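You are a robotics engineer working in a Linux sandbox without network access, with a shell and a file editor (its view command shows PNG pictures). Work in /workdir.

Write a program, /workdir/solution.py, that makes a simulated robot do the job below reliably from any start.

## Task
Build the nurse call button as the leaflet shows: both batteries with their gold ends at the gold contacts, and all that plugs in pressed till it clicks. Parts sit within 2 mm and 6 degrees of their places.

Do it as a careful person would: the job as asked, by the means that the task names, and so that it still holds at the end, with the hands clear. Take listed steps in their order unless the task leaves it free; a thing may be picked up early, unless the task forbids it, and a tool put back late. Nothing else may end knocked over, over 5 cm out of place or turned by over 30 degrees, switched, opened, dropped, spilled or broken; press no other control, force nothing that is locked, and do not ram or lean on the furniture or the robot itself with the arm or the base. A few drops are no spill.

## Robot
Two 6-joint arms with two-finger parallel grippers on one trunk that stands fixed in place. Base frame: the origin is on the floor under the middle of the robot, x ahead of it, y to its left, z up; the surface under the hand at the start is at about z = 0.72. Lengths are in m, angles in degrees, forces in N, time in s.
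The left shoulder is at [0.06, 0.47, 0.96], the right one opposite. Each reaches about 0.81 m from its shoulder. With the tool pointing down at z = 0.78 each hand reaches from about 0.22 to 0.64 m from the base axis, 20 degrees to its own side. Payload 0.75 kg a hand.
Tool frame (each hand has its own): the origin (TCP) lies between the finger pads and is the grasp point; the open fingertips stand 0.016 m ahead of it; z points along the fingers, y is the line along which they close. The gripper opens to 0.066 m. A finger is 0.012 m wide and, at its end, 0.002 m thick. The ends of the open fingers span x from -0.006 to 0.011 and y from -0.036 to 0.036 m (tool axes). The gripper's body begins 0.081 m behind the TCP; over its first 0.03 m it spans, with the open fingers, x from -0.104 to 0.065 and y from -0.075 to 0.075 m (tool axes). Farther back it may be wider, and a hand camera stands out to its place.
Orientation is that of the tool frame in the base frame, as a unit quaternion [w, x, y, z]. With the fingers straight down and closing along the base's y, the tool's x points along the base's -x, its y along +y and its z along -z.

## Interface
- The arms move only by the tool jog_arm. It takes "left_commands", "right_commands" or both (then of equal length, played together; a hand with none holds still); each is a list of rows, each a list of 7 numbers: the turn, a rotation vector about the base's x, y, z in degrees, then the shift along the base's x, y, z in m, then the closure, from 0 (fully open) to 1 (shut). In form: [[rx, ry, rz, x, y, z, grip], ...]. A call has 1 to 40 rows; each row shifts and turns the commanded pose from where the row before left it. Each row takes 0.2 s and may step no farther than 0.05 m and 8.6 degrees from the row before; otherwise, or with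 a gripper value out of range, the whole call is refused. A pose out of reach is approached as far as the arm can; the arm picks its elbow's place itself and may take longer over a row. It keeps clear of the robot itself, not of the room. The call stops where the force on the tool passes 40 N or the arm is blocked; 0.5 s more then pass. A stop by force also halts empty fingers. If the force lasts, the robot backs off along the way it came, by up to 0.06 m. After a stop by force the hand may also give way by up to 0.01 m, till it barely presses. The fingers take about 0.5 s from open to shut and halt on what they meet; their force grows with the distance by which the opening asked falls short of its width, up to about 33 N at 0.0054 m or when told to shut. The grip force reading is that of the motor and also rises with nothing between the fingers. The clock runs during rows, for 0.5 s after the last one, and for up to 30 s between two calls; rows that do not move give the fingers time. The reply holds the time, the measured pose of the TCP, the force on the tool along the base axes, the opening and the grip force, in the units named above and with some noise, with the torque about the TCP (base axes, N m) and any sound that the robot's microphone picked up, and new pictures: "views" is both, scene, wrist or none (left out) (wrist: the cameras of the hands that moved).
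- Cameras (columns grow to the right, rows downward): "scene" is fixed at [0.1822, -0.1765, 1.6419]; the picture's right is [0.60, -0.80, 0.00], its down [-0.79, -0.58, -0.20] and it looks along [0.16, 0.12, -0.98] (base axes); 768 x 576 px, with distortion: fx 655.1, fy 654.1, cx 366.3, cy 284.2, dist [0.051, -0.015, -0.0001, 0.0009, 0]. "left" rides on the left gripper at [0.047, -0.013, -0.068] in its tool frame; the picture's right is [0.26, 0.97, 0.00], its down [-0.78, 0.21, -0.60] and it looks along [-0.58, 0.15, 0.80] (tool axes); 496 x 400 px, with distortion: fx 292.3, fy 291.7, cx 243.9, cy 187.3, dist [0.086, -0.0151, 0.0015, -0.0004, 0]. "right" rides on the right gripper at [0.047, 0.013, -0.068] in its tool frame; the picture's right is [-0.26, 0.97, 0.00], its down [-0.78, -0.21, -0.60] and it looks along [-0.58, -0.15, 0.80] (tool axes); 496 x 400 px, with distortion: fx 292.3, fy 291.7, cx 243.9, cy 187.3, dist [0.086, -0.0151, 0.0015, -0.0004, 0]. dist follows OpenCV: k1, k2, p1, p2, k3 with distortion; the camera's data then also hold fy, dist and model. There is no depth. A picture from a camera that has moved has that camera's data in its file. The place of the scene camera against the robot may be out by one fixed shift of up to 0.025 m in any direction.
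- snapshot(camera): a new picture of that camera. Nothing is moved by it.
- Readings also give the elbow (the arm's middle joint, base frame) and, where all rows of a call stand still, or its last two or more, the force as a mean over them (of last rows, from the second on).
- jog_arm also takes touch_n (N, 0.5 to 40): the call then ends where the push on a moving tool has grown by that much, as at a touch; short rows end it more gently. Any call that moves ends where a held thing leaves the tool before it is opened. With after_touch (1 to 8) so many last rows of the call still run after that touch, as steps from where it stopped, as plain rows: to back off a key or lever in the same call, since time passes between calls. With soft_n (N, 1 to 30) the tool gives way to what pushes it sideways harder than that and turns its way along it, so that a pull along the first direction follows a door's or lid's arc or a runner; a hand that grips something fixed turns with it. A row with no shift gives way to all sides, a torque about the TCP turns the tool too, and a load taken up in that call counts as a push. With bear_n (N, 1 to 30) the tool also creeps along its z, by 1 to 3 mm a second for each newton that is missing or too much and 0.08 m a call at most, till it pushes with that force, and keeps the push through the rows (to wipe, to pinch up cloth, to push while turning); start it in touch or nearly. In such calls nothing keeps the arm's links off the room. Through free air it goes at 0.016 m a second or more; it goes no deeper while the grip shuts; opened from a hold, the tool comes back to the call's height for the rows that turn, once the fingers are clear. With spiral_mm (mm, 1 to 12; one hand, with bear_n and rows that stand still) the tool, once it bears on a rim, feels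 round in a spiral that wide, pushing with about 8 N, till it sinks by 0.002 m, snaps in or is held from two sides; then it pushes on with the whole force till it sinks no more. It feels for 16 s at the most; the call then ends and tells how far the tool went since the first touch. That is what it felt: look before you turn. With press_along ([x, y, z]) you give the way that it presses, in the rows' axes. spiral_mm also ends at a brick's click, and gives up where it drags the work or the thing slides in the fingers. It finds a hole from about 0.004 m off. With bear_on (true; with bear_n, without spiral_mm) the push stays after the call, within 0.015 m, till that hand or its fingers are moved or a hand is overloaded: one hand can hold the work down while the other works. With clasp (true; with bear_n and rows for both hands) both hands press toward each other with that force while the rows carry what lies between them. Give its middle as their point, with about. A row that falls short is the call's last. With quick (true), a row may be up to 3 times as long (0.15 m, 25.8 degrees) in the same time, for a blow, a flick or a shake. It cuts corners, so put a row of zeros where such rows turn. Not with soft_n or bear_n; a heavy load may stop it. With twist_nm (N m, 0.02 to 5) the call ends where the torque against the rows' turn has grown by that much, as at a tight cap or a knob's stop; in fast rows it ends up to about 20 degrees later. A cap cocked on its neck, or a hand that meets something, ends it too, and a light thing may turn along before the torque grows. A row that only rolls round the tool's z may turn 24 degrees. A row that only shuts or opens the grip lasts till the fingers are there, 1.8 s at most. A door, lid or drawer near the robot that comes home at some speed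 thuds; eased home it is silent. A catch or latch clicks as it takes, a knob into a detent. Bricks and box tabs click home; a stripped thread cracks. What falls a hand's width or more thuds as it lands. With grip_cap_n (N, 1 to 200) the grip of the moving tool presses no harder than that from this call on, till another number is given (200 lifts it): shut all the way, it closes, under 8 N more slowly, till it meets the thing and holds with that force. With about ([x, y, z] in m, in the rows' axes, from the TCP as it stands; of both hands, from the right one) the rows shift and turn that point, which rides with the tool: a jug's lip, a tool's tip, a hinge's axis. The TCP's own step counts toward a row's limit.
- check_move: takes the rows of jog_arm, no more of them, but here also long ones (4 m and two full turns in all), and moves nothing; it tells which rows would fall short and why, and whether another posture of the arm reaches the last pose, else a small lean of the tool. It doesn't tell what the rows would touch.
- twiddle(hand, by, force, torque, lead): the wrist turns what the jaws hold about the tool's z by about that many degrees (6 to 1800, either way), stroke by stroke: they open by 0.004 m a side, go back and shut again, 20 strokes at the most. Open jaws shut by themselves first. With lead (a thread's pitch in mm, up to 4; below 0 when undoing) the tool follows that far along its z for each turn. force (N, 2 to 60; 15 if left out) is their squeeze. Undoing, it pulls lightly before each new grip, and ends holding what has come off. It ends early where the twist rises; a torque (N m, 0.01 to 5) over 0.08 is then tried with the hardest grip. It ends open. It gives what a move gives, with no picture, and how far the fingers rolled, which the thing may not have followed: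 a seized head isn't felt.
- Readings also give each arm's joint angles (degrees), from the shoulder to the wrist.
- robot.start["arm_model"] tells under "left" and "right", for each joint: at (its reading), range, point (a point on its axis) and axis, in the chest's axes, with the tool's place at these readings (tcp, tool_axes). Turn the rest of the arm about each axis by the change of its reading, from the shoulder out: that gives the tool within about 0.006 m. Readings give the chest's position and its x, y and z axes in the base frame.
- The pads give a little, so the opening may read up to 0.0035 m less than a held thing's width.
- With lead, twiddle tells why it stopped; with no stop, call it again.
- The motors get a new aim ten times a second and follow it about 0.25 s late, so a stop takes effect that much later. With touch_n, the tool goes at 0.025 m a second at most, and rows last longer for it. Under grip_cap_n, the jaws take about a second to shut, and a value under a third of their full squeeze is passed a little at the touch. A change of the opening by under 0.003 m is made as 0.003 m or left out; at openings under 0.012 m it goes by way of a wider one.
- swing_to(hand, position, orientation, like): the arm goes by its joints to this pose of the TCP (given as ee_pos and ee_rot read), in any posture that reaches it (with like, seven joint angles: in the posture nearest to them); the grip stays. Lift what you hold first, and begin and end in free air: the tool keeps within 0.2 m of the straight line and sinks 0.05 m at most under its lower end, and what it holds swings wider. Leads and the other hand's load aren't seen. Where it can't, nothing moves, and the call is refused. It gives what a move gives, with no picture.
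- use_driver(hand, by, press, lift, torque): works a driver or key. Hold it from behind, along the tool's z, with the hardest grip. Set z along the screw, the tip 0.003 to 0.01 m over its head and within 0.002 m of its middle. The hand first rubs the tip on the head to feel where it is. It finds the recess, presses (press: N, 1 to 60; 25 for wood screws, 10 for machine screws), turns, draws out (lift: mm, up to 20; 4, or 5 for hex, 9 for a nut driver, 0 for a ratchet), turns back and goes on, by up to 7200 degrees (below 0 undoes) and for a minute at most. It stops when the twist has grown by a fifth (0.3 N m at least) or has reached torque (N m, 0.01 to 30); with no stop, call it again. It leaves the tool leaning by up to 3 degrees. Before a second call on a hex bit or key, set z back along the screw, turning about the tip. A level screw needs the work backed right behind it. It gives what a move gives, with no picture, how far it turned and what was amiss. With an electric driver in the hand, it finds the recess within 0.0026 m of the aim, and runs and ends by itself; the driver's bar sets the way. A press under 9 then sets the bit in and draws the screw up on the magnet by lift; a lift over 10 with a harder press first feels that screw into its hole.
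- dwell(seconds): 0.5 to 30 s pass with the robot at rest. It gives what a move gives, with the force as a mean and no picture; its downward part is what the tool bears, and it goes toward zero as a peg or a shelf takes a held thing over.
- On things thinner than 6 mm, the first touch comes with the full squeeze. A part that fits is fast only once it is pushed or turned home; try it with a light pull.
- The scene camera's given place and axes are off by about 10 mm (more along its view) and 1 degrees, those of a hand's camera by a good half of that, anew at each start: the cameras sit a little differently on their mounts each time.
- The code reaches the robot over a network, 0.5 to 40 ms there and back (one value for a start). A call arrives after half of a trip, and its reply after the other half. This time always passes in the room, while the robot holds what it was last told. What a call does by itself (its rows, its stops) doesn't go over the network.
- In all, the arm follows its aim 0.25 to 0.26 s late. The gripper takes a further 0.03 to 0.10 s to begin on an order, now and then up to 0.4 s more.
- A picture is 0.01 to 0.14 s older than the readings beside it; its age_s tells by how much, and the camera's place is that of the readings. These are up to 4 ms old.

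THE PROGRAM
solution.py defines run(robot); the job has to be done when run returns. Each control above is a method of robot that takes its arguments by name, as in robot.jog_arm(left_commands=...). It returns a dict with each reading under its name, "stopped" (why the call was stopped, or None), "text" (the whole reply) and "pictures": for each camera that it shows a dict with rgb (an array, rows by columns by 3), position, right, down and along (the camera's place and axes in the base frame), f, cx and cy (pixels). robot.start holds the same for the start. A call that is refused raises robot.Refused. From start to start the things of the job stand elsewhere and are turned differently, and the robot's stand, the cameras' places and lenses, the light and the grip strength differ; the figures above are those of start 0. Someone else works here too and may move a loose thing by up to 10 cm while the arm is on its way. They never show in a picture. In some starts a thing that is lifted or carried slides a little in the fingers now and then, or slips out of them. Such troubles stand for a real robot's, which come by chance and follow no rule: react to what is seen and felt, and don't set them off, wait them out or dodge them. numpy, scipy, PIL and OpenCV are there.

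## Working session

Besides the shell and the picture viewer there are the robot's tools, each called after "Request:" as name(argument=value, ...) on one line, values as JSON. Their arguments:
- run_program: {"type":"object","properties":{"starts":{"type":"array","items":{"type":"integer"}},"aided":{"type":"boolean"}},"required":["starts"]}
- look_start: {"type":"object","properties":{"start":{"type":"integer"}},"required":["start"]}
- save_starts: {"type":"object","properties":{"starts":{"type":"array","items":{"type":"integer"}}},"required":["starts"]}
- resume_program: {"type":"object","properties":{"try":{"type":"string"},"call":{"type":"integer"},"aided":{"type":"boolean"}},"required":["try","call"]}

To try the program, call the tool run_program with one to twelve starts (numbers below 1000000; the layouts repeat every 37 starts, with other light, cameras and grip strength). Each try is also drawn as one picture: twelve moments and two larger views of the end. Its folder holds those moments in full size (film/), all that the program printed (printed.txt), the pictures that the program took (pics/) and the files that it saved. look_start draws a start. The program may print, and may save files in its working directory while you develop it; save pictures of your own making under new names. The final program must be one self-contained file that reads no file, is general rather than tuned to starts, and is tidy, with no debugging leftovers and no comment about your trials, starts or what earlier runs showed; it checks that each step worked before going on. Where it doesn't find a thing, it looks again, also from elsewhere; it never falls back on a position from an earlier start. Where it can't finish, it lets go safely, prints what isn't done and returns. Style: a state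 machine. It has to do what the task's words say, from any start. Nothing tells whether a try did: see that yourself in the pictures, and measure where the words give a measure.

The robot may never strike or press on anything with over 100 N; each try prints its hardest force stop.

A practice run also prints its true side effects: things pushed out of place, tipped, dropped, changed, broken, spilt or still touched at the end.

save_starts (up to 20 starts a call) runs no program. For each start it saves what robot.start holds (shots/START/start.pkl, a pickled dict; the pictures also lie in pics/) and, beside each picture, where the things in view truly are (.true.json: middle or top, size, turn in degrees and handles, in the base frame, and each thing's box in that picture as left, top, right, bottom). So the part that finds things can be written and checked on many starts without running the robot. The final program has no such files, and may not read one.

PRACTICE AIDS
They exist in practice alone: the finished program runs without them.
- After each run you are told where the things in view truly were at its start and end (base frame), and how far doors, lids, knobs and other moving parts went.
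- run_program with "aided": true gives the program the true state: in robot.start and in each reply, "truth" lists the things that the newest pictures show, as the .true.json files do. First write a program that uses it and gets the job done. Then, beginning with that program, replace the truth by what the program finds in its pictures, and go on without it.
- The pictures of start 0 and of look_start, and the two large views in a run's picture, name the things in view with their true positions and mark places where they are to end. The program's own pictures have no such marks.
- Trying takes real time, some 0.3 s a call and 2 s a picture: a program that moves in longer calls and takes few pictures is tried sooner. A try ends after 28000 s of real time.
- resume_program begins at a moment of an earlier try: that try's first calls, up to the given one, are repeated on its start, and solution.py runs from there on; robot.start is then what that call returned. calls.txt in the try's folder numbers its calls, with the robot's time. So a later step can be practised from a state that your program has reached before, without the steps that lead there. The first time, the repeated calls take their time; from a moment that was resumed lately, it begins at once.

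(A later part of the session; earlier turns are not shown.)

View /workdir/v/a.png

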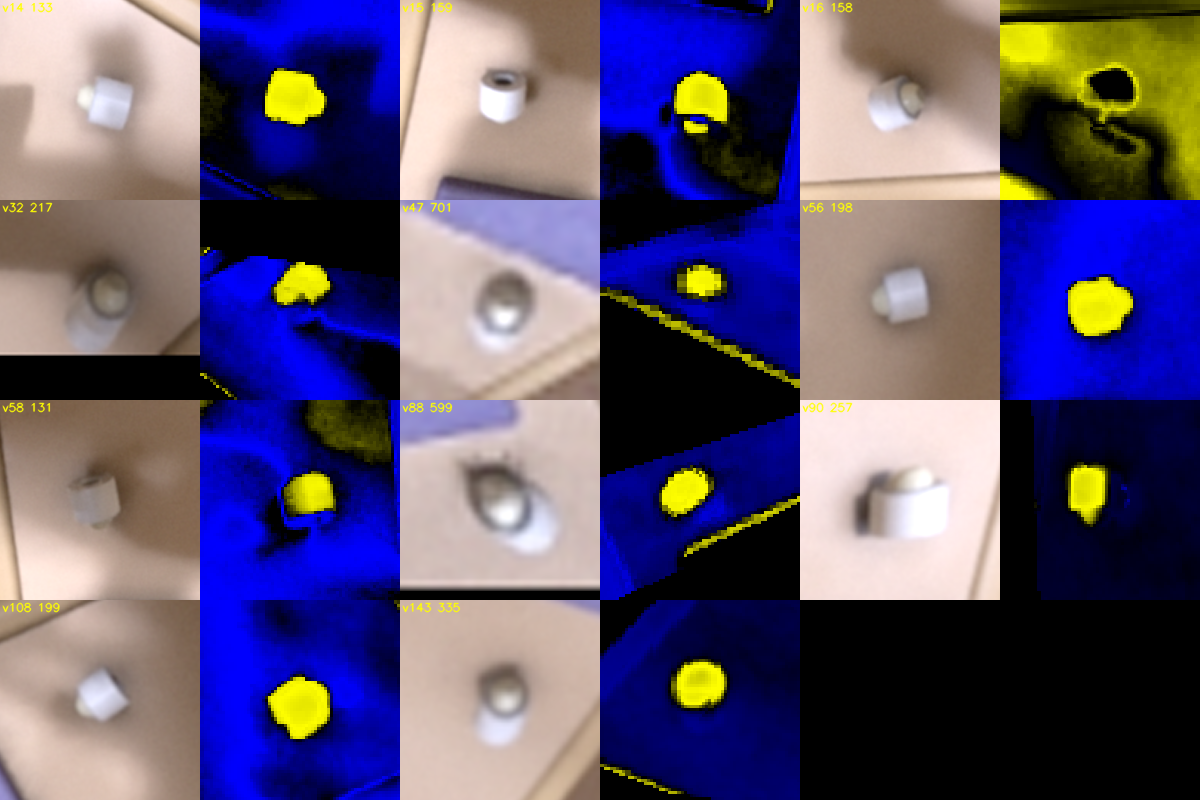

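```bash
cd /workdir && ls && wc -l src/*.py && cat src/k_job.py
```

```text
__pycache__
an1.py
an2.py
an3.py
build.sh
cal1.pkl
cal1.py
cal2.py
cal3.pkl
cal3.py
cal4.pkl
cal4.py
cal5.py
col.pkl
crop.py
dev.py
devlog.py
dims.py
e1.py
e2.py
e3.py
e4.py
e5.py
e6.py
e60.py
e61.py
e62.py
e63.py
e70.py
e71.py
ed.py
exp1.py
exp2.py
exp3.py
har.py
kin.py
lib0.py
lib1.py
lint.py
mont.py
parts.pkl
pf.py
pg.py
ph.py
pics
plot.py
probe1.py
probe2.py
probe3.py
probe4.py
probe5.py
rect.py
replay.py
runs
shots
sm.py
solution.py
sp1.py
sp2.py
src
src_v14
src_v16
src_v17
src_v18
src_v19
src_v20
src_v21
src_v22
start0
t.py
t10.pkl
t10.py
t10b.pkl
t10b.py
t11.py
t12.py
t13.py
t14.py
t15.py
t16.py
t17.py
t18.sh
t19.py
t2.py
t20.py
t21.py
t22.py
t23.py
t24.py
t25.py
t26.py
t27.py
t28.py
t28_a.pkl
t28_b.pkl
t28_old.pkl
t28_v19.pkl
t28_v19.txt
t28c.pkl
t29.py
t3.py
t30.pkl
t30.py
t31.py
t32.py
t33.py
t34.py
t35.pkl
t35.py
t36.py
t37.py
t38.py
t39.pkl
t39.py
t4.py
t40.py
t41.py
t42.py
t43.py
t44.py
t45.py
t46.py
t47.py
t5.py
t50.py
t51.py
t52.py
t53.py
t54.py
t55.py
t56.py
t57.py
t58.py
t6.py
t7.py
t8.py
t9.py
tidy_v22.py
tl.py
truth.py
v
ver.py
ver.sh
    76 src/a_base.py
   178 src/b_shapes.py
    90 src/c_models.py
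   207 src/d_view.py
    62 src/e_belief.py
   267 src/f_arm.py
   115 src/g_parts.py
   152 src/h_scene.py
   336 src/i_find.py
   313 src/j_plan.py
   492 src/k_job.py
  2288 total


# ---------------------------------------------------------------- the job

MOST_SETBACKS, MOST_MISSES, MOST_TOUCHES = 20, 3, 4
GRIP_FORCES, FINGERTIP_FORCES = (4, 8, 12, 16, 19, 22, 25, 27), (5, 10, 15, 19, 23, 26, 29, 32)
# Where a part is aimed after one miss and the next, in the tool's axes; a hand's camera judges x least well.
AIMS = np.array([(-0.9, 0, 0), (0.9, 0, 0), (0, 0.9, 0), (0, -0.9, 0), (-1.6, 0, 0), (1.6, 0, 0)]) * MM


def insertion_failed(trail):
    """Whether more force has stopped bringing a part deeper although it is not in, or the fingers slip past it."""
    heights = trail[:, 2]
    on_rim = len(heights) > 3 and heights[-3] - heights[-1] < 0.5 * MM and heights[-1] > 1.5 * MM
    return on_rim or heights[-1] < -4 * MM


def press_failed(trail):
    """Whether the fingertips stay too high for a part that is in its place, or have come down beside it."""
    return len(trail) > 3 and trail[-1, 2] > 5.5 * MM or len(trail) > 0 and trail[-1, 2] < -4.5 * MM


class Job:
    """The state machine. Each state is a method that returns the next one; any Trouble leads to `recover`."""

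    def __init__(self, robot):
        self.rig = Rig(robot)
        self.scene, self.random, self.aims = Scene(self.rig), np.random.default_rng(0), itertools.cycle(AIMS)
        self.arm, self.part, self.cover = self.rig.arms[0], self.scene.mat, self.scene.parts[-1].host
        self.grip = self.roll = self.origin = self.target = self.aim = None
        self.relays = self.misses = self.touches = self.doubt = 0
        self.surveyed = self.closing = self.perched = False

    def run(self):
        state = self.get_ready
        while state and self.part.setbacks <= MOST_SETBACKS:
            try:
                state = state()
            except Trouble as trouble:
                print(f"Setback: {trouble}.")
                self.part.setbacks += 1
                if isinstance(trouble, Slip):
                    self.lose()
                state = self.recover
        self.finish()

    # ---- states

    def get_ready(self):
        for arm in self.rig.arms:
            self.scene.view(arm, self.rig.robot.start["pictures"][arm.side])
        return self.find_board

    def find_board(self):
        """Looks from above; failing that, again with the arms drawn back, and then with the hands' cameras."""
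        camera = ("scene", "scene", "left", "right")[self.part.setbacks % 4]
        for arm in self.rig.arms if self.part.setbacks else ():
            arm.anchor(parking(arm))
        mat = find_work_board(View(self.rig.call("snapshot", camera=camera)["pictures"][camera]))
        if mat is None:
            raise Trouble(f"the {camera} camera does not show the work board")
        self.scene.begin(mat)
        return self.survey

    def survey(self):
        """Each hand looks over its half of the work board, which also shows how its joint readings err."""
        scene, votes = self.scene, 0
        for arm, side in zip(self.rig.arms, (-1, 1)):
            tied = 0
            for x, y, distance in ((0.2, -0.05, 0.29), (0.1, -0.11, 0.24), (0.02, 0, 0.19)):
                view = self.observe(apply(scene.pose(scene.mat), (side * x, y, 0)), distance, arms=[arm], tries=30)
                if view.tied:
                    tied, votes = tied + 1, votes + leaflet_votes(scene, view)
                    place_leaflet(scene, votes)
                    review(scene, view)
            if not tied:
                raise Trouble(f"the {arm.side} hand does not find the work board")
        self.surveyed = True
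        return self.next_part

    def next_part(self):
        """Searches once for each part that has not shown yet, so that the hands keep clear of it; after that takes
        up the part whose turn it is. Before the cover goes on, all that it will hide is inspected."""
        unsought = [part for part in self.scene.parts if not part.known and not part.sought]
        if self.due() is self.cover and not self.closing:
            self.closing = True
            self.doubt_what_is_under(self.cover)
        part = max(unsought, key=lambda part: part.radius, default=self.due())
        if part is None:
            return None
        if part is not self.part or part.doubted:
            self.part, self.relays, self.touches, self.perched = part, 0, 0, False
        if part.clicked or part.seated or part.known and self.stands_in_place():
            part.seated = part.doubted = False
            return self.inspect
        return self.examine if part.known else self.search

    def search(self):
        """Looks where the part has been least looked for, then follows up its best likeness."""
        scene, part = self.scene, self.part
        grid = apply(scene.pose(scene.mat), FIELD_GRID[5::10, 5::10]).reshape(-1, 3)
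        part.unseen, part.sought = np.ones(len(grid)) * part.unseen / np.mean(part.unseen), True
        if part.sure:
            part.unseen += 8 * np.exp(-(norm(grid - scene.centre(part)) / 0.1) ** 2)
            part.sure = False
        for _ in range(3):
            if best_lead(scene, part, PROMISING) is not None:
                break
            best = (np.exp(-(norm(grid[:, None] - grid) / 0.07) ** 2) @ part.unseen).argmax()
            view = self.observe(grid[best], 0.2, self.askew(0.25))
            missed = np.clip((norm(grid - view.camera[:3, 3]) / 0.33) ** 6, 0.03, 0.8)
            part.unseen *= np.where(view.sees(grid, scene.bodies(), 30), missed, 1)
            part.unseen[norm(grid - grid[best]) < 0.04] *= 0.3
            review(scene, view)
            if part.known:
                return self.next_part
        lead = best_lead(scene, part)
        if lead is None:
            part.ruled_out.clear()
            part.leads.clear()
            raise Trouble(f"the {part.name} is nowhere to be seen")
        scene.put(part, lead, spread(3, 5))
        return self.examine

    def examine(self):
        """Looks at the part from nearby, and from two more sides where its attitude is not plain."""
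        scene, part = self.scene, self.part
        spot, distance = scene.centre(part), 0.118 + 1.5 * part.radius
        views = [self.observe(spot, distance, self.askew(0.12 * min(part.setbacks, 3)))]
        part.known = locate(scene, part, views, spot, FAINT)
        T = scene.pose(part)
        if part.known and (part.shiny or not part.sure or tilt(T) > 20 * DEG):
            lying = 20 * DEG < tilt(T) < 160 * DEG
            axis = np.cross(UP, T[:3, 1]) + 0.1 * T[:3, 2] if part.shiny else T[:3, 2 if lying else 0]
            aside = 0.85 * unit(axis * (1, 1, 0))
            views += [self.observe(scene.centre(part), distance, way) for way in (UP - aside, UP + aside)]
            part.known = locate(scene, part, views, scene.centre(part), CONFIRMED)
        if not part.known:
            part.ruled_out.append(spot)
            review(scene, views[0])
            raise Trouble(f"the {part.name} is not where it was")
        part.leads.clear()
        scene.track(views[-1], part)
        review(scene, views[0], part)
        return self.decide

    def decide(self):
        """Is the part home, in its place but askew or not yet pushed home, or still to be fetched?"""
        part = self.part
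        aside, height, lean, turn = self.offset()
        part.clicked &= aside < 6 * MM
        if part.clicked:
            part.seated = abs(turn) < 3.2 * DEG or not part.topples or self.touches >= 3
        elif part is not self.due():
            return self.next_part
        elif not part.clicks:
            part.seated = self.rests_in_place()
        elif aside < 3 * MM and height < part.entry and lean < 22 * DEG and abs(turn) < 15 * DEG and not self.perched:
            if self.touches < MOST_TOUCHES:
                return self.press
            part.seated = height < 2 * MM
            part.setbacks += 2
        if not part.seated:
            return self.plan
        part.doubted, part.setbacks = False, 0
        return self.next_part

    def plan(self):
        """Chooses hand and grip: straight to the part's place, or by way of rests where it can be taken anew."""
        part = self.part
        self.doubt = 0 if part.clicked else 2.5 * (not part.flat) + 5 * self.perched
        self.aim, self.misses, self.perched = np.zeros(3), 0, False
        self.touches = self.touches + 1 if part.clicked else 0
        plan = self.best_plan()
        if not plan.steps:
            raise Trouble(f"no hand can take the {part.name} as it lies")
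        self.arm, self.grip, self.scene.belief.value[part], self.roll = plan.step(0)
        return self.pick

    def pick(self):
        scene, part, arm, grip = self.scene, self.part, self.arm, self.grip

        def above(height):
            return raised(scene.pose(part) @ grip.tool @ self.roll, height)

        top = apply(scene.pose(part), part.points)[:, 2].max() - apply(above(0), FINGERTIP)[2]
        arm.opening = WIDEST
        travel(scene, arm, above(top + 0.035))
        self.watch()
        arm.opening = widest(scene, part, grip, above(0), (7, 5, 3.5))
        arm.move(above(top + 0.007))
        self.watch()
        arm.settle(above(top + 0.003), 0.9 * MM)
        arm.move(above(0), 0.004)
        if norm(arm.settle(above(0), 0.6 * MM, 9, 0.5)) > 3 * MM:
            raise Trouble(f"the fingers do not get round the {part.name}")
        arm.grip(max(grip.width - 7 * MM, 0))
        self.origin = inv(scene.pose(scene.mat)) @ scene.pose(part)
        scene.take(arm, part, grip)
        if not self.holding():
            self.release()
            raise Trouble(f"the fingers did not close on the {part.name} as they should")
        if part.clicked:
            return self.straighten
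        if part.topples and self.stands_in_place():
            return self.withdraw
        arm.rise(0.03)
        return self.deliver

    def straighten(self):
        """Turns a part that has clicked in askew, without lifting it."""
        scene, part = self.scene, self.part
        straight = nudge(scene.pose(part), np.r_[0, 0, 0, -UP * self.offset()[3]])
        try:
            self.arm.move(straight @ inv(scene.belief.value[part]))
        finally:
            self.release()
        return self.check

    def deliver(self):
        """Chooses where the part goes, as it now sits in the hand."""
        scene, part, hold = self.scene, self.part, copy.copy(self.grip)
        if not self.watch() or self.misses >= MOST_MISSES:
            self.doubt = np.inf
        hold.tool = inv(scene.belief.value[part])
        plan = self.best_plan((self.arm, hold))
        if not plan.steps:
            return self.put_away
        *_, place, play = plan.step(1)
        if len(plan.steps) == 2:
            self.target = inv(scene.seat(part)) @ place
            return self.approach
        self.target = inv(scene.pose(scene.mat)) @ place @ hold.tool @ play @ inv(hold.tool)
        self.target[2, 3] -= apply(self.target, part.points)[:, 2].min()
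        return self.set_down

    def put_away(self):
        """Chooses any free place for the held part, or else the one that it came from."""
        place = let_down(self.scene, self.arm, self.part, gaping(self.grip, 1.5 * MM))
        self.target = self.origin if place is None else inv(self.scene.pose(self.scene.mat)) @ place
        return self.set_down

    def set_down(self):
        scene, arm = self.scene, self.arm

        def above(height):
            return raised(scene.pose(scene.mat) @ self.target, height) @ inv(scene.belief.value[self.part])

        travel(scene, arm, above(0.015))
        self.watch()
        if norm(arm.settle(above(0.004), MM, 5, 0.5)) > 5 * MM and self.part.setbacks < MOST_SETBACKS:
            raise Trouble(f"the {self.part.name} cannot be brought down there")
        arm.press(above(0), 0, (2,), lambda trail: False)
        self.release()
        self.relays += 1
        self.part.setbacks += 1
        return self.examine

    def approach(self):
        part = self.part
        travel(self.scene, self.arm, self.over_place(part.entry + 0.028))
        self.watch()
        self.arm.move(self.over_place(part.entry + 0.005), 0.006)
        return self.insert if self.watch() and part is self.due() or not self.misses else self.put_away

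    def insert(self):
        """Lines the part up with its place and pushes it in, starting again where the arm strays on the way down."""
        part, arm = self.part, self.arm
        over, depth = self.over_place(part.entry + 2 * MM), min(part.entry - 2.5 * MM, 3.5 * MM) * part.clicks
        forces = (3, 6) if not part.clicks else GRIP_FORCES[:5] if part.topples else GRIP_FORCES

        def strayed(trail):
            return len(trail) == 1 and norm(trail[0, :2]) > 1.3 * MM and trail[0, 2] > part.entry - 1.5 * MM

        for spare in (2, 1, 0):
            if norm(gap(over, arm.tool())[3:]) > 8 * DEG or norm(arm.settle(over, 0.35 * MM)[:2]) > 2.5 * MM:
                self.misses += 1
                raise Trouble(f"the {part.name} cannot be lined up with its place")
            trail = self.push(self.over_place(0), depth, forces,
                              lambda trail: spare and strayed(trail) or insertion_failed(trail))
            if not strayed(trail):
                break
        if not part.clicked:
            felt = len(trail) > 0 and -3 * MM < trail[-1, 2] < part.steady - MM
            if not (self.stands_in_place() if self.watch() else felt) and self.due() is not part.host:
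                return self.withdraw
        self.release()
        return self.check

    def withdraw(self):
        """Draws the part back out, to be aimed anew. One that has wedged brings its host along, and is left in it."""
        part, arm, down = self.part, self.arm, self.arm.tool()
        arm.rise(np.clip(part.entry + 0.005 - self.offset()[1], 0.005, 0.02))
        if self.watch() and self.stands_in_place() or self.due() is part.host:
            arm.move(down, 0.004)
            self.release()
            return self.check
        self.aim, self.misses = next(self.aims), self.misses + 1
        if self.misses >= MOST_MISSES:
            self.doubt_what_is_under(part)
            raise Trouble(f"the {part.name} does not go in")
        return self.deliver

    def press(self):
        """Pushes the part home with the fingertips."""
        scene, part = self.scene, self.part
        touches = presses(part, (0.1, 0.55, -0.45)[self.touches % 3] * part.radius * (not part.topples))
        tools, bodies = scene.seat(part) @ touches, scene.obstacles(part)
        (index, _), arm = min(((best_pose(arm, tools, part.straddle, bodies, aslant(part, tools), 200), arm)
                               for arm in self.rig.arms), key=lambda option: option[0][1])
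        self.touches += 1
        if index is None:
            raise Trouble(f"no hand can press the {part.name}")
        height = max(self.offset()[1], 0)
        self.arm, arm.opening = arm, part.straddle
        travel(scene, arm, raised(tools[index], height + 0.018))
        scene.look(arm)
        T = scene.seat(part) @ touches[index]
        arm.settle(raised(T, height + 0.006), 0.6 * MM)
        self.perched = press_failed(self.push(T, height, FINGERTIP_FORCES, press_failed)) and not part.clicked
        arm.rise(0.03)
        if self.perched:
            scene.put(part, raised(scene.seat(part), part.entry), spread(1.5, 4), part.host)
            raise Trouble(f"the {part.name} does not stand as it should to be pushed home")
        return self.check

    def check(self):
        """Looks whether the part that the hand has just left sits in its place."""
        self.arm.grip(WIDEST, 0.03)
        self.expect_in_place()
        seen = self.seen_in_place(self.scene.look(self.arm))
        fine = self.part.clicked or (self.stands_in_place() if self.part.clicks else self.rests_in_place())
        return self.decide if seen and fine else self.inspect

    def inspect(self):
        """The same from above, and for a second opinion from two opposite sides. A part that has clicked in stays
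        with its host, so where it does not show, it is the host that is in doubt."""
        scene, part = self.scene, self.part
        self.expect_in_place()
        spot, distance, axis = scene.centre(part), 0.11 + part.radius, scene.seat(part)[:3, 0]
        if self.seen_in_place(self.observe(spot, distance)) and (part.clicks or self.rests_in_place()):
            return self.decide
        self.expect_in_place()
        seen = any([self.seen_in_place(self.observe(spot, distance, UP + side * axis)) for side in (-0.5, 0.5)])
        if part.clicked and not seen:
            self.expect_in_place()
            part.host.doubted = True
        return self.decide if seen or part.clicked else self.examine

    def recover(self):
        """Gets the hand clear of the work and takes the job up again."""
        if not self.surveyed:
            return self.find_board
        arm = self.arm
        if arm.held and arm.held.clicked:
            self.scene.let_go(arm.held)
        if not arm.held and arm.opening < arm.gap - 2 * MM:
            arm.grip(min(arm.gap + 6 * MM, WIDEST))
        low = self.scene.pose(self.scene.mat)[2, 3] + 0.06 - apply(arm.tool(), FINGERTIP)[2]
        if low > 0:
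            arm.rise(min(low, 0.015) if arm.held else low)
        return self.deliver if arm.held else self.next_part

    def finish(self):
        """Puts down what is still held, takes the hands clear and tells what has been done."""
        for step in (self.empty_hand, *[functools.partial(park, self.scene, arm) for arm in self.rig.arms]):
            for _ in range(3 * self.surveyed):
                try:
                    step()
                    break
                except Trouble as trouble:
                    print(f"Setback: {trouble}.")
        left = [part.name for part in self.scene.parts if not part.seated]
        silent = [part.name for part in self.scene.parts if part.seated and part.clicks and not part.clicked]
        print(f"Not done: {', '.join(left)} not fitted." if left else "The call button is built.")
        if silent:
            print(f"Not sure: no click was heard from {', '.join(silent)}.")

    # ---- steps that the states share

    def observe(self, spot, distance, direction=UP, arms=None, tries=4):
        self.arm, tool = vantage(self.scene, arms or self.rig.arms, spot, distance, direction)
        self.arm.opening = WIDEST
        travel(self.scene, self.arm, tool)
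        return self.scene.survey(self.arm, tries)

    def best_plan(self, held=None):
        luck = functools.partial(self.random.exponential, 0.4 * min(self.part.setbacks, 5))
        return Plan(self.scene, self.part, luck, 2 + 2 * self.relays, self.doubt, held)

    def askew(self, amount):
        return UP + self.random.normal(0, amount, 3) * (1, 1, 0)

    def watch(self):
        """Looks where the part is now, before the fingers or between them; returns whether that shows."""
        scene, part = self.scene, self.part
        if part.holder and not self.holding(4 * MM):
            raise Slip(f"the {part.name} is no longer in the hand")
        view = scene.look(self.arm)
        wide = (4, 0.65 if part.holder else 0.5, False)
        for amount, least, glare in ((0.7, 0.6, False), (0, 0.85, True), (0, 0.4, False), wide):
            if part.holder:
                scene.slide(part, amount)
            else:
                scene.belief.loosen(part, spread((amount, amount, amount / 3), (0, 0, amount)))
            if scene.track(view, part, 10, least, glare).good:
                return True
        if not part.holder:
            raise Trouble(f"the {part.name} is not where it was")
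        return False

    def expect_in_place(self):
        scene, part = self.scene, self.part
        home = part.clicked or not part.clicks
        height = 0 if home else np.clip(self.offset()[1], 0, part.entry)
        noise = spread((0.6, 0.6, 1 if part.clicked else 2), (1.5, 1.5, 4) if home else 3)
        scene.put(part, raised(scene.seat(part), height), noise, part.host)
        part.flat = part.sure = False

    def seen_in_place(self, view):
        part = self.part
        result = self.scene.track(view, part, 10)
        return result.good and (part.clicked or not part.clicks or result.support > 0.7 and self.offset()[1] > -2 * MM)

    def stands_in_place(self):
        """Whether the part is far enough in its place to stay there by itself."""
        part, (aside, height, lean, _) = self.part, self.offset()
        near = aside < (2.2 if part.topples and height > part.steady - 1.5 * MM else 3.2) * MM
        return near and -7 * MM < height < part.steady and lean < (15 if part.clicks else 3) * DEG

    def rests_in_place(self):
        """Whether a part that does not click lies as it should."""
        aside, height, lean, turn = self.offset()
        return aside < 1.6 * MM and height < 2 * MM and max(lean, abs(turn)) < 4 * DEG

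    def due(self):
        """The first part in the leaflet's order that is not known to be home."""
        return next((part for part in self.scene.parts if part.doubted or not part.seated), None)

    def doubt_what_is_under(self, part):
        parts = self.scene.parts
        for other in parts[:parts.index(part)] if part is self.cover else [part.host]:
            other.doubted = True

    def holding(self, tolerance=2.2 * MM):
        return abs(self.arm.gap + 1.1 * MM - self.grip.width) < tolerance

    def offset(self):
        """How far the part is beside and above its place, and how far it leans and is turned from it."""
        part, T = self.part, self.scene.pose(self.part)
        seats = self.scene.seat(part) @ part.alike
        seat = seats[np.argmax((seats[:, :3, :3] * T[:3, :3]).sum((1, 2)))]
        shift = apply(T - seat, part.centre * (not part.topples))
        turn = seat[:3, :3].T @ gap(T, seat)[3:]
        if len(part.alike) > 4:
            turn -= unit(rotvec(part.alike[1])) * (unit(rotvec(part.alike[1])) @ turn)
        turn = seat[:3, :3] @ turn
        return norm(shift[:2]), shift[2], norm(turn[:2]), turn[2]

    def over_place(self, height):
        """The tool's pose that holds the part so high over its place."""
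        scene, part = self.scene, self.part
        return raised(scene.seat(part) @ self.target, height) @ inv(scene.belief.value[part]) @ pose(self.aim)

    def push(self, T, height, forces, stuck):
        """Pushes from that height over T until there is a click or the fingertips' trail shows them to be `stuck`."""
        clicks, play = self.rig.clicks, 0 if self.part.topples else 1.5 * MM
        try:
            return self.arm.press(T, height, forces, lambda trail: self.rig.clicks > clicks or stuck(trail), play)
        finally:
            self.part.clicked |= self.rig.clicks > clicks
            self.scene.jostle()

    def release(self):
        self.scene.let_go(self.part)
        self.arm.grip(widest(self.scene, self.part, self.grip, self.arm.tool(), (8, 6, 4.5, 3.5, 2.5)))
        self.arm.rise(0.032)

    def lose(self):
        """Takes a part that has left the fingers to lie below them."""
        scene, part = self.scene, self.part
        centre, turn = scene.centre(part), scene.pose(part)[:3, :3]
        centre[2] = min(centre[2], Ground(scene, part).rest(part, centre, turn)[0])
        scene.put(part, pose(centre - turn @ part.centre, turn), spread(5, 5))

    def empty_hand(self):
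        if self.arm.held:
            self.put_away()()


def run(robot):
    Job(robot).run()
```

```bash
cd /workdir && cat src/i_find.py
```

```text
# ---------------------------------------------------------------- finding things

FIELD, CELL = np.array([[-360, -216], [360, 124]]) * MM, 2 * MM
FIELD_GRID = np.stack(np.meshgrid(*[np.arange(low, high, CELL) for low, high in FIELD.T], [0.0]), -1)[:, :, 0]
ALONG_LEAFLET = np.arange(-0.29, 0.29, CELL)
PATCH_HALF, EDGE_LEVEL, EDGE_WEIGHT = 32, 0.08, 3.0
PATCH_GRID = np.stack(np.meshgrid(*[np.arange(-PATCH_HALF, PATCH_HALF + 1.0)] * 2, [1]), -1)[:, :, 0]
FAINT, LIKELY, CONFIRMED, PROMISING, FOUND, SURE, CERTAIN = 0.35, 0.55, 0.6, 0.7, 0.85, 1.1, 1.5
SPINS_OF_RADIO = pose(RADIO[0].frame[:3, 3]) @ turns(4, rot_y) @ pose(-RADIO[0].frame[:3, 3])


def find_work_board(view):
    """The work board's frame from a picture of the whole table, as the place where a rectangle of its size is
    most purple against its surroundings; None if its edges are not there."""
    height, cell = TABLE_HEIGHT + MAT_THICKNESS * MM, 5 * MM
    purple = np.clip(tints(view.rgb)[..., 1:].sum(2), -0.2, 0.6)
    grid = np.stack([*np.meshgrid(*[np.arange(-0.7, 0.7, cell)] * 2), np.zeros((280, 280))], -1)
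    inner = np.rint(2 * MAT[0].half[:2] / cell).astype(int)
    best, middle = -np.inf, None
    for yaw in np.arange(-180, 0, 2.5) * DEG:
        frame = pose((0.4, 0, height), rot_z(yaw))
        flat = view.sample(view.project(apply(frame, grid)), purple)
        within, around = [cv2.boxFilter(flat, -1, tuple(size), normalize=False) for size in (inner, inner + 16)]
        score = 2 * within - around - np.median(flat) * (2 * inner.prod() - (inner + 16).prod())
        if score.max() > best:
            best, middle = score.max(), frame @ pose(grid.reshape(-1, 3)[score.argmax()])
    frame = middle @ pose(-MAT[0].frame[:3, 3] * (1, 1, 0))
    result = fit(view, MAT, [], frame, np.linalg.inv(spread(15, (1, 1, 3))), (14, 8, 5, 3))
    level = pose((*result.frame[:2, 3], height), rot_z(np.arctan2(result.frame[1, 0], result.frame[0, 0])))
    return level if result.support > 0.4 else None


def leaflet_votes(scene, view):
    """How much the picture speaks for paper rather than table at each place along the leaflet's foot."""
    sheet = scene.pose(scene.mat) @ pose(LEAFLET_PLACE) @ LEAFLET[0].frame
    points = apply(sheet, np.stack(np.meshgrid(ALONG_LEAFLET, 0, np.arange(-0.14, -0.09, 0.005)), -1)[0])
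    seen = view.sees(points.reshape(-1, 3), []).reshape(points.shape[:2])
    return ((view.sample(view.project(points), view.unlike[PAINT["table"]]) - 0.5) * seen).mean(1)


def place_leaflet(scene, votes):
    shifts = np.arange(-0.06, 0.06, CELL)
    fits = (np.abs(ALONG_LEAFLET - shifts[:, None]) < LEAFLET[0].half[0]) @ votes - np.abs(shifts)
    scene.leaflet.place = pose(LEAFLET_PLACE + (shifts[fits.argmax()], 0, 0))


class Ground:
    """How high the known things stand above the work board's top, over the field where parts may lie."""

    def __init__(self, scene, *without):
        self.frame = scene.pose(scene.mat)
        eye = apply(self.frame, 100 * UP)
        ways = apply(self.frame, FIELD_GRID).reshape(-1, 3) - eye
        depth = cast(scene.bodies(scene.leaflet, *without)[:-1], eye, unit(ways))[0]
        self.height = np.maximum(norm(ways) - depth, -MAT_THICKNESS * MM).reshape(FIELD_GRID.shape[:2])

    def cells(self, points):
        cells = np.rint((apply(inv(self.frame), points)[:, :2] - FIELD[0]) / CELL).astype(int)
        return tuple(np.clip(cells[:, ::-1], 0, np.array(self.height.shape) - 1).T)

    def under(self, points):
        return self.height[self.cells(points)] + self.frame[2, 3]

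    def rest(self, part, centre, turn):
        """How high the middle of a part that is so turned comes to lie, and whether the ground is level there."""
        offsets = (part.points - part.centre) @ turn.T
        inner, outer = self.under(centre + offsets * 0.6), self.under(centre + offsets + 4 * MM * unit(offsets))
        return (inner - offsets[:, 2]).max(), np.ptp(outer) < 2 * MM


def attitudes(part):
    """The different ways in which a part may lie: its turns, how unusual they are, and whether it lies on a face."""
    ways = {0: 0, 12: 0.3}
    if part.topples:
        ways = {0: 0, 90: 0.15, 26: 0.25, 64: 0.3} | ({45: 0.25} if part.shiny else {180: 0.15, 118: 0.3, 152: 0.3})
    alike = SPINS_OF_RADIO @ part.alike[:, None] if part.shiny else part.alike
    return [(choices, ways[angle], angle % 90 == 0) for angle, choices in tilted_turns(ways, alike)]


def doubled(x, y):
    """Directions with their angles doubled, which makes opposite ones the same."""
    return np.stack([x * x - y * y, 2 * x * y], -1)


class Patch:
    """The piece of a picture round a spot, seen square on: how much each pixel speaks for each of the part's paints,
    and which way its edges run."""

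    def __init__(self, scene, view, part, spot):
        view.camera = scene.pose(scene.mat) @ view.local
        self.view, self.part, self.eye = view, part, view.camera[:3, 3]
        self.others = scene.bodies(part) + [(view.fingers, view.camera @ inv(scene.belief.value[view.arm.mount]))]
        far, self.aim = norm(spot - self.eye), unit(spot - self.eye)
        self.pitch = (1.3 * part.radius + 14 * MM) / PATCH_HALF
        side = unit(np.cross(self.aim, view.camera[:3, 1])) * self.pitch / far
        self.axes = np.array([side, np.cross(self.aim, side), self.aim])
        self.rays = unit(PATCH_GRID @ self.axes).reshape(-1, 3)
        pixels = view.project(self.eye + self.rays)
        depth, behind = cast(self.others, self.eye, self.rays)
        self.free = view.shows(pixels, 0) & (depth > far - part.radius - 10 * MM)
        self.gain = np.maximum(view.evidence(pixels, behind), -0.3 if part.shiny else -1) * self.free
        self.far, self.ring = far, 2 * np.pi * part.radius * view.focal[0] / far / 3
        self.mass, self.girth = self.votes(3).sum(), 2 * np.pi * part.radius / self.pitch / 1.5
        scale = self.pitch / far * view.focal[0]
        logs = np.log(cv2.GaussianBlur(view.rgb, (0, 0), 0.5 * max(scale, 1)) + 12)
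        logs = view.sample(pixels.reshape(*PATCH_GRID.shape[:2], 2), logs)
        edges = doubled(*np.gradient(logs, axis=(1, 0))).sum(2) / min(scale, 1) ** 2
        edges *= (self.free.reshape(edges.shape[:2]) / (norm(edges) + EDGE_LEVEL ** 2))[..., None]
        layers = np.c_[self.gain[part.paints].T, edges.reshape(-1, 2)]
        self.layers = layers.astype(np.float32).reshape(*edges.shape[:2], -1)

    def votes(self, margin):
        """How much each pixel speaks for the part, as far as it would reach from the aim, and `margin` mm more."""
        near = norm(self.rays - self.aim) < (self.part.radius + margin * MM) / self.far
        return np.maximum(self.gain[self.part.paints].max(0) - 0.15, 0) * near

    def centred(self):
        """The same patch, aimed at the middle of the pixels that speak for the part."""
        patch = copy.copy(self)
        for margin in (10, 8, 6, 4, 3, 3):
            votes = patch.votes(margin)
            patch.aim, patch.mass = unit(votes @ self.rays + 1e-6 * patch.aim), votes.sum()
        return patch

    def place(self, points):
        """Where points lie in the patch."""
        ways = (points - self.eye) @ np.linalg.inv(self.axes)
        return ways[..., :2] / ways[..., 2:]

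    def edges(self, T):
        """The rows and columns that the part's edges at T run through, and their doubled normals."""
        points, tangents = plain_outline(self.part.solids, T, self.eye, 1.5 * self.pitch)
        places = self.place(points)
        columns, rows = np.clip(np.rint(places).astype(int) + PATCH_HALF, 0, 2 * PATCH_HALF).T
        return rows, columns, -doubled(*unit(self.place(points + MM * tangents) - places).T)

    def match(self, T, reach=0.0):
        """Slides the part's picture at T by up to `reach`; returns the best score for filling the pixels that speak
        for it and for lying along edges, and the ray that the part's middle is then on."""
        paint = cast([(self.part.solids, T)], self.eye, self.rays)[1]
        covered, template = (paint >= 0) & self.free, np.zeros_like(self.layers)
        filling = (paint[covered, None] == self.part.paints) * 2 / (covered.sum() + self.mass + 20)
        template.reshape(len(paint), -1)[covered, :-2] = filling
        rows, columns, normals = self.edges(T)
        np.add.at(template[..., -2:], (rows, columns), normals * EDGE_WEIGHT / (len(rows) + self.girth))
        n = int(reach / self.pitch) + 1
        scores = cv2.matchTemplate(np.pad(self.layers, ((n, n), (n, n), (0, 0))), template, cv2.TM_CCORR)
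        _, score, _, shift = cv2.minMaxLoc(scores)
        return score, unit(np.r_[self.place(apply(T, self.part.centre)) + shift - n, 1] @ self.axes)

    def detail(self, T):
        """How well the edges show that lie inside the part's outline at T; they tell its top from its foot."""
        covered = (cast([(self.part.solids, T)], self.eye, self.rays)[1] >= 0).reshape(self.layers.shape[:2])
        rows, columns, normals = self.edges(T)
        inner = cv2.erode(covered.astype(np.uint8), np.ones((5, 5)), borderValue=0)[rows, columns] > 0
        shown = max((self.layers[rows[inner] + i, columns[inner] + j, -2:] * normals[inner]).sum()
                    for i in (-1, 0, 1) for j in (-1, 0, 1))
        return (2 * shown - 0.25 * inner.sum()) / self.girth


def plain_outline(solids, T, eye, spacing):
    """Points and tangents on those edges of a part at T that the part itself does not hide."""
    found = []
    for solid in (solid for solid in solids if solid.style in (PLAIN, SHINY, HOLLOW)):
        frame, (points, tangents) = T @ solid.frame, outline(solid, apply(inv(T), eye), spacing)
        found.append(np.c_[apply(frame, points * solid.half), unit(tangents * solid.half) @ frame[:3, :3].T])
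    points, tangents = np.hsplit(np.vstack(found), 2)
    seen = cast([(solids, T)], eye, unit(points - eye))[0] > norm(points - eye) - 2 * MM
    return points[seen], tangents[seen]


def crossing(eyes, rays, height, weight):
    """The point nearest to these lines of sight, drawn toward the given height."""
    across = np.eye(3) - rays[:, :, None] * rays[:, None]
    pull = np.einsum("nij,nj->i", across, eyes) + weight * height * UP
    return np.linalg.solve(across.sum(0) + weight * np.outer(UP, UP), pull)


class Guess:
    """One way in which a part may lie at a spot. Its merit tells how well that explains the pictures, its rank how
    it stands against other ways to lie there."""

    def __init__(self, patches, ground, spot, turn, oddness, flat):
        self.patches, self.oddness, self.flat = patches, oddness, flat
        self.part = part = patches[0].part
        eyes, rays = np.array([(patch.eye, patch.aim) for patch in patches]).swapaxes(0, 1)
        for reach in (None, 0.5 * part.radius + 5 * MM, 1.2 * MM):
            height, level = ground.rest(part, spot, turn)
            self.sure = level and flat
            spot = crossing(eyes, rays, height, 9 if self.sure else 0.05)
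            self.pose = pose(spot - turn @ part.centre, turn)
            if reach:
                scores, rays = map(np.array, zip(*[patch.match(self.pose, reach) for patch in patches]))
        self.merit = self.rank = scores.mean()

    def centre(self):
        return apply(self.pose, self.part.centre)

    def noise(self, shift, yaw):
        lean = (0.7 if self.sure else 3) if self.flat else 10
        return spread((shift, shift, 0.5 if self.sure else 3), (lean, lean, yaw))

    def refine(self):
        """Fits the outline to one picture after the other, and rates the guess by edges and colours together."""
        part = self.part
        prior, scores, self.poses = np.linalg.inv(self.noise(3 + part.radius / MM / 8, 10)), [], []
        for patch in self.patches:
            result = fit(patch.view, part.solids, patch.others, self.pose, prior, (8, 5, 3, 3))
            self.pose, prior = result.frame, np.linalg.inv(np.linalg.inv(prior + result.information) + spread(0.9, 0.4))
            scores.append(0.6 * (result.agreement / max(patch.ring, 10) + patch.match(self.pose)[0]) - 0.2)
            self.poses.append(self.pose)
        self.merit = self.rank = np.mean(scores) - self.oddness / len(scores)
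        if part.topples and not part.shiny:
            self.rank += np.mean([patch.detail(T) for patch, T in zip(self.patches, self.poses)])
        return self

    def face_socket(self):
        """The radio's four long faces have the same outline: turns it so that its foot is the face that shows a
        dark socket, or else the lowest one that no picture shows to be blank."""
        signs = [sum(socket_sign(patch.view, T @ spin) for patch, T in zip(self.patches, self.poses))
                 for spin in SPINS_OF_RADIO]
        options = self.pose @ SPINS_OF_RADIO
        self.pose = options[np.argmax(signs + 0.2 * options[:, 2, 2])]


def socket_sign(view, T):
    """From -1 to 1, how much a picture speaks for a socket in the foot of a radio at T: by a dark dip both along
    and across that face."""
    facing = -unit(view.camera[:3, 3] - T[:3, 3]) @ T[:3, 2]
    x, y = np.meshgrid(np.arange(-4.5, 4.6, 0.5), np.arange(-8.5, 8.6, 0.5))
    pixels = view.project(apply(T, np.stack([x, y, 0 * x], -1) * MM))
    if facing < 0.3 or not view.shows(pixels).all():
        return 0
    level = np.log(view.sample(pixels).mean(2) + 8)
    lines = level[8:-8].mean(0), level[:, 6:-6].mean(1)
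    dips = [min(line[:4].max(), line[-4:].max()) - line[3:-3].min() for line in lines]
    return np.clip(min(dips) / 0.15 - 1, -1, 1) * min(facing / 0.6, 1)


def identify(scene, part, views, spot):
    """The best guess at how the part lies near the spot, or None if its colours are not there."""
    plain = [Patch(scene, view, part, spot) for view in views]
    centred = [patch.centred() for patch in plain]
    drifted = any(norm(a.aim - b.aim) * a.far > 0.5 * part.radius for a, b in zip(plain, centred))
    options = [[patch for patch in patches if patch.mass > 16] for patches in [centred, plain][:1 + drifted]]
    if not any(options):
        return None
    ground, chosen = Ground(scene, part, *[other for other in scene.loose() if other.topples]), []
    for patches, (choices, *kind) in itertools.product(filter(None, options), attitudes(part)):
        guesses = ranked(Guess(patches, ground, spot, turn, *kind) for turn in choices)
        chosen += [guess.refine() for guess in guesses[:len(patches) + 1 if part.topples else 4]]
    best = ranked(guess.refine() for guess in ranked(chosen)[:4])[0]
    if part.shiny:
        best.face_socket()
    return best


def ranked(guesses):
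    return sorted(guesses, key=lambda guess: -guess.rank)


def locate(scene, part, views, spot, least, share=0):
    """Looks for the part near the spot, and takes it to lie there if the pictures bear that out and show that
    share of it; a fainter likeness is kept as a lead."""
    guess = identify(scene, part, views, spot)
    if not guess:
        return False
    if guess.merit < least or views[0].shows(views[0].project(apply(guess.pose, part.points))).mean() < share:
        if guess.merit > FAINT:
            part.leads.append((guess.merit, guess.pose))
        return False
    if len(views) > 1 and guess.merit < SURE:
        guess = max([guess, *rivals(scene, views, guess)], key=lambda option: option.merit)
    scene.put(guess.part, guess.pose, guess.noise(2, 4))
    guess.part.flat, guess.part.sure = guess.flat, guess.sure and guess.merit > SURE
    return guess.part is part


def rivals(scene, views, guess):
    """The guesses that it is another small part which lies in the very same place."""
    guess.part.known, spot = False, guess.centre()
    others = [identify(scene, part, views, spot) for part in scene.loose() if part.topples and part is not guess.part]
    return [other for other in others if other and norm(other.centre() - spot) < 8 * MM]


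def sightings(scene, view, part, unexplained):
    """The spots where the picture shows the part's colours although nothing known has them there."""
    grid = apply(scene.pose(scene.mat), FIELD_GRID + UP * part.centre[2])
    pixels = view.project(grid)
    flat = view.sample((pixels - 0.5) / 2, unexplained[part.paints].max(0).clip(0, 1)) * view.shows(pixels, 0)
    ahead = (grid - view.camera[:3, 3]) @ view.camera[:3, 2] > 0
    score = cv2.GaussianBlur(flat * ahead, (0, 0), part.radius / CELL / 2)
    spots = []
    while score.max() > 0.12 and len(spots) < 3:
        spots.append(grid.reshape(-1, 3)[score.argmax()])
        score[norm(grid - spots[-1]) < 2 * part.radius + 5 * MM] = 0
    return spots


def ruled_out(part, spot):
    return any(norm((spot - wrong)[:2]) < 0.012 for wrong in part.ruled_out)


def best_lead(scene, part, least=FAINT):
    """The pose of the part's best likeness that has been neither looked into nor explained by another thing."""
    others = scene.bodies(part, scene.mat)
    for merit, T in sorted(part.leads, key=lambda lead: -lead[0]):
        spot = apply(T, part.centre)
        if merit > least and not ruled_out(part, spot) and distances(others, spot[None])[0] > 3 * MM:
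            return T
    return None


def review(scene, view, settled=None):
    """Brings the loose parts up to date with a picture: those that should show in it, and those that do so anew.
    The `settled` part is left as it is."""
    view.hide([(view.fingers, view.arm.tool()), (LEAFLET, scene.pose(scene.leaflet))])
    parts = sorted((part for part in scene.loose() if part is not settled), key=lambda part: (part.shiny, -part.radius))
    for part in [part for part in parts if part.known]:
        centre = scene.centre(part)
        if view.sees(centre + 0.6 * part.radius * np.c_[CUBE[::2, :2], np.zeros(4)], scene.bodies(part)).all():
            part.known = locate(scene, part, [view], centre, LIKELY)
            if part.known:
                parts.remove(part)
    unexplained = None
    for part in sorted(parts, key=lambda part: part.known):
        if unexplained is None:
            pixels, _, behind = view.render(scene.bodies())
            unexplained = view.evidence(pixels, behind)
        for spot in sightings(scene, view, part, unexplained):
            least = CERTAIN if part.known else SURE if ruled_out(part, spot) else FOUND
            if locate(scene, part, [view], spot, least, 0.8):
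                unexplained = None
                break
```

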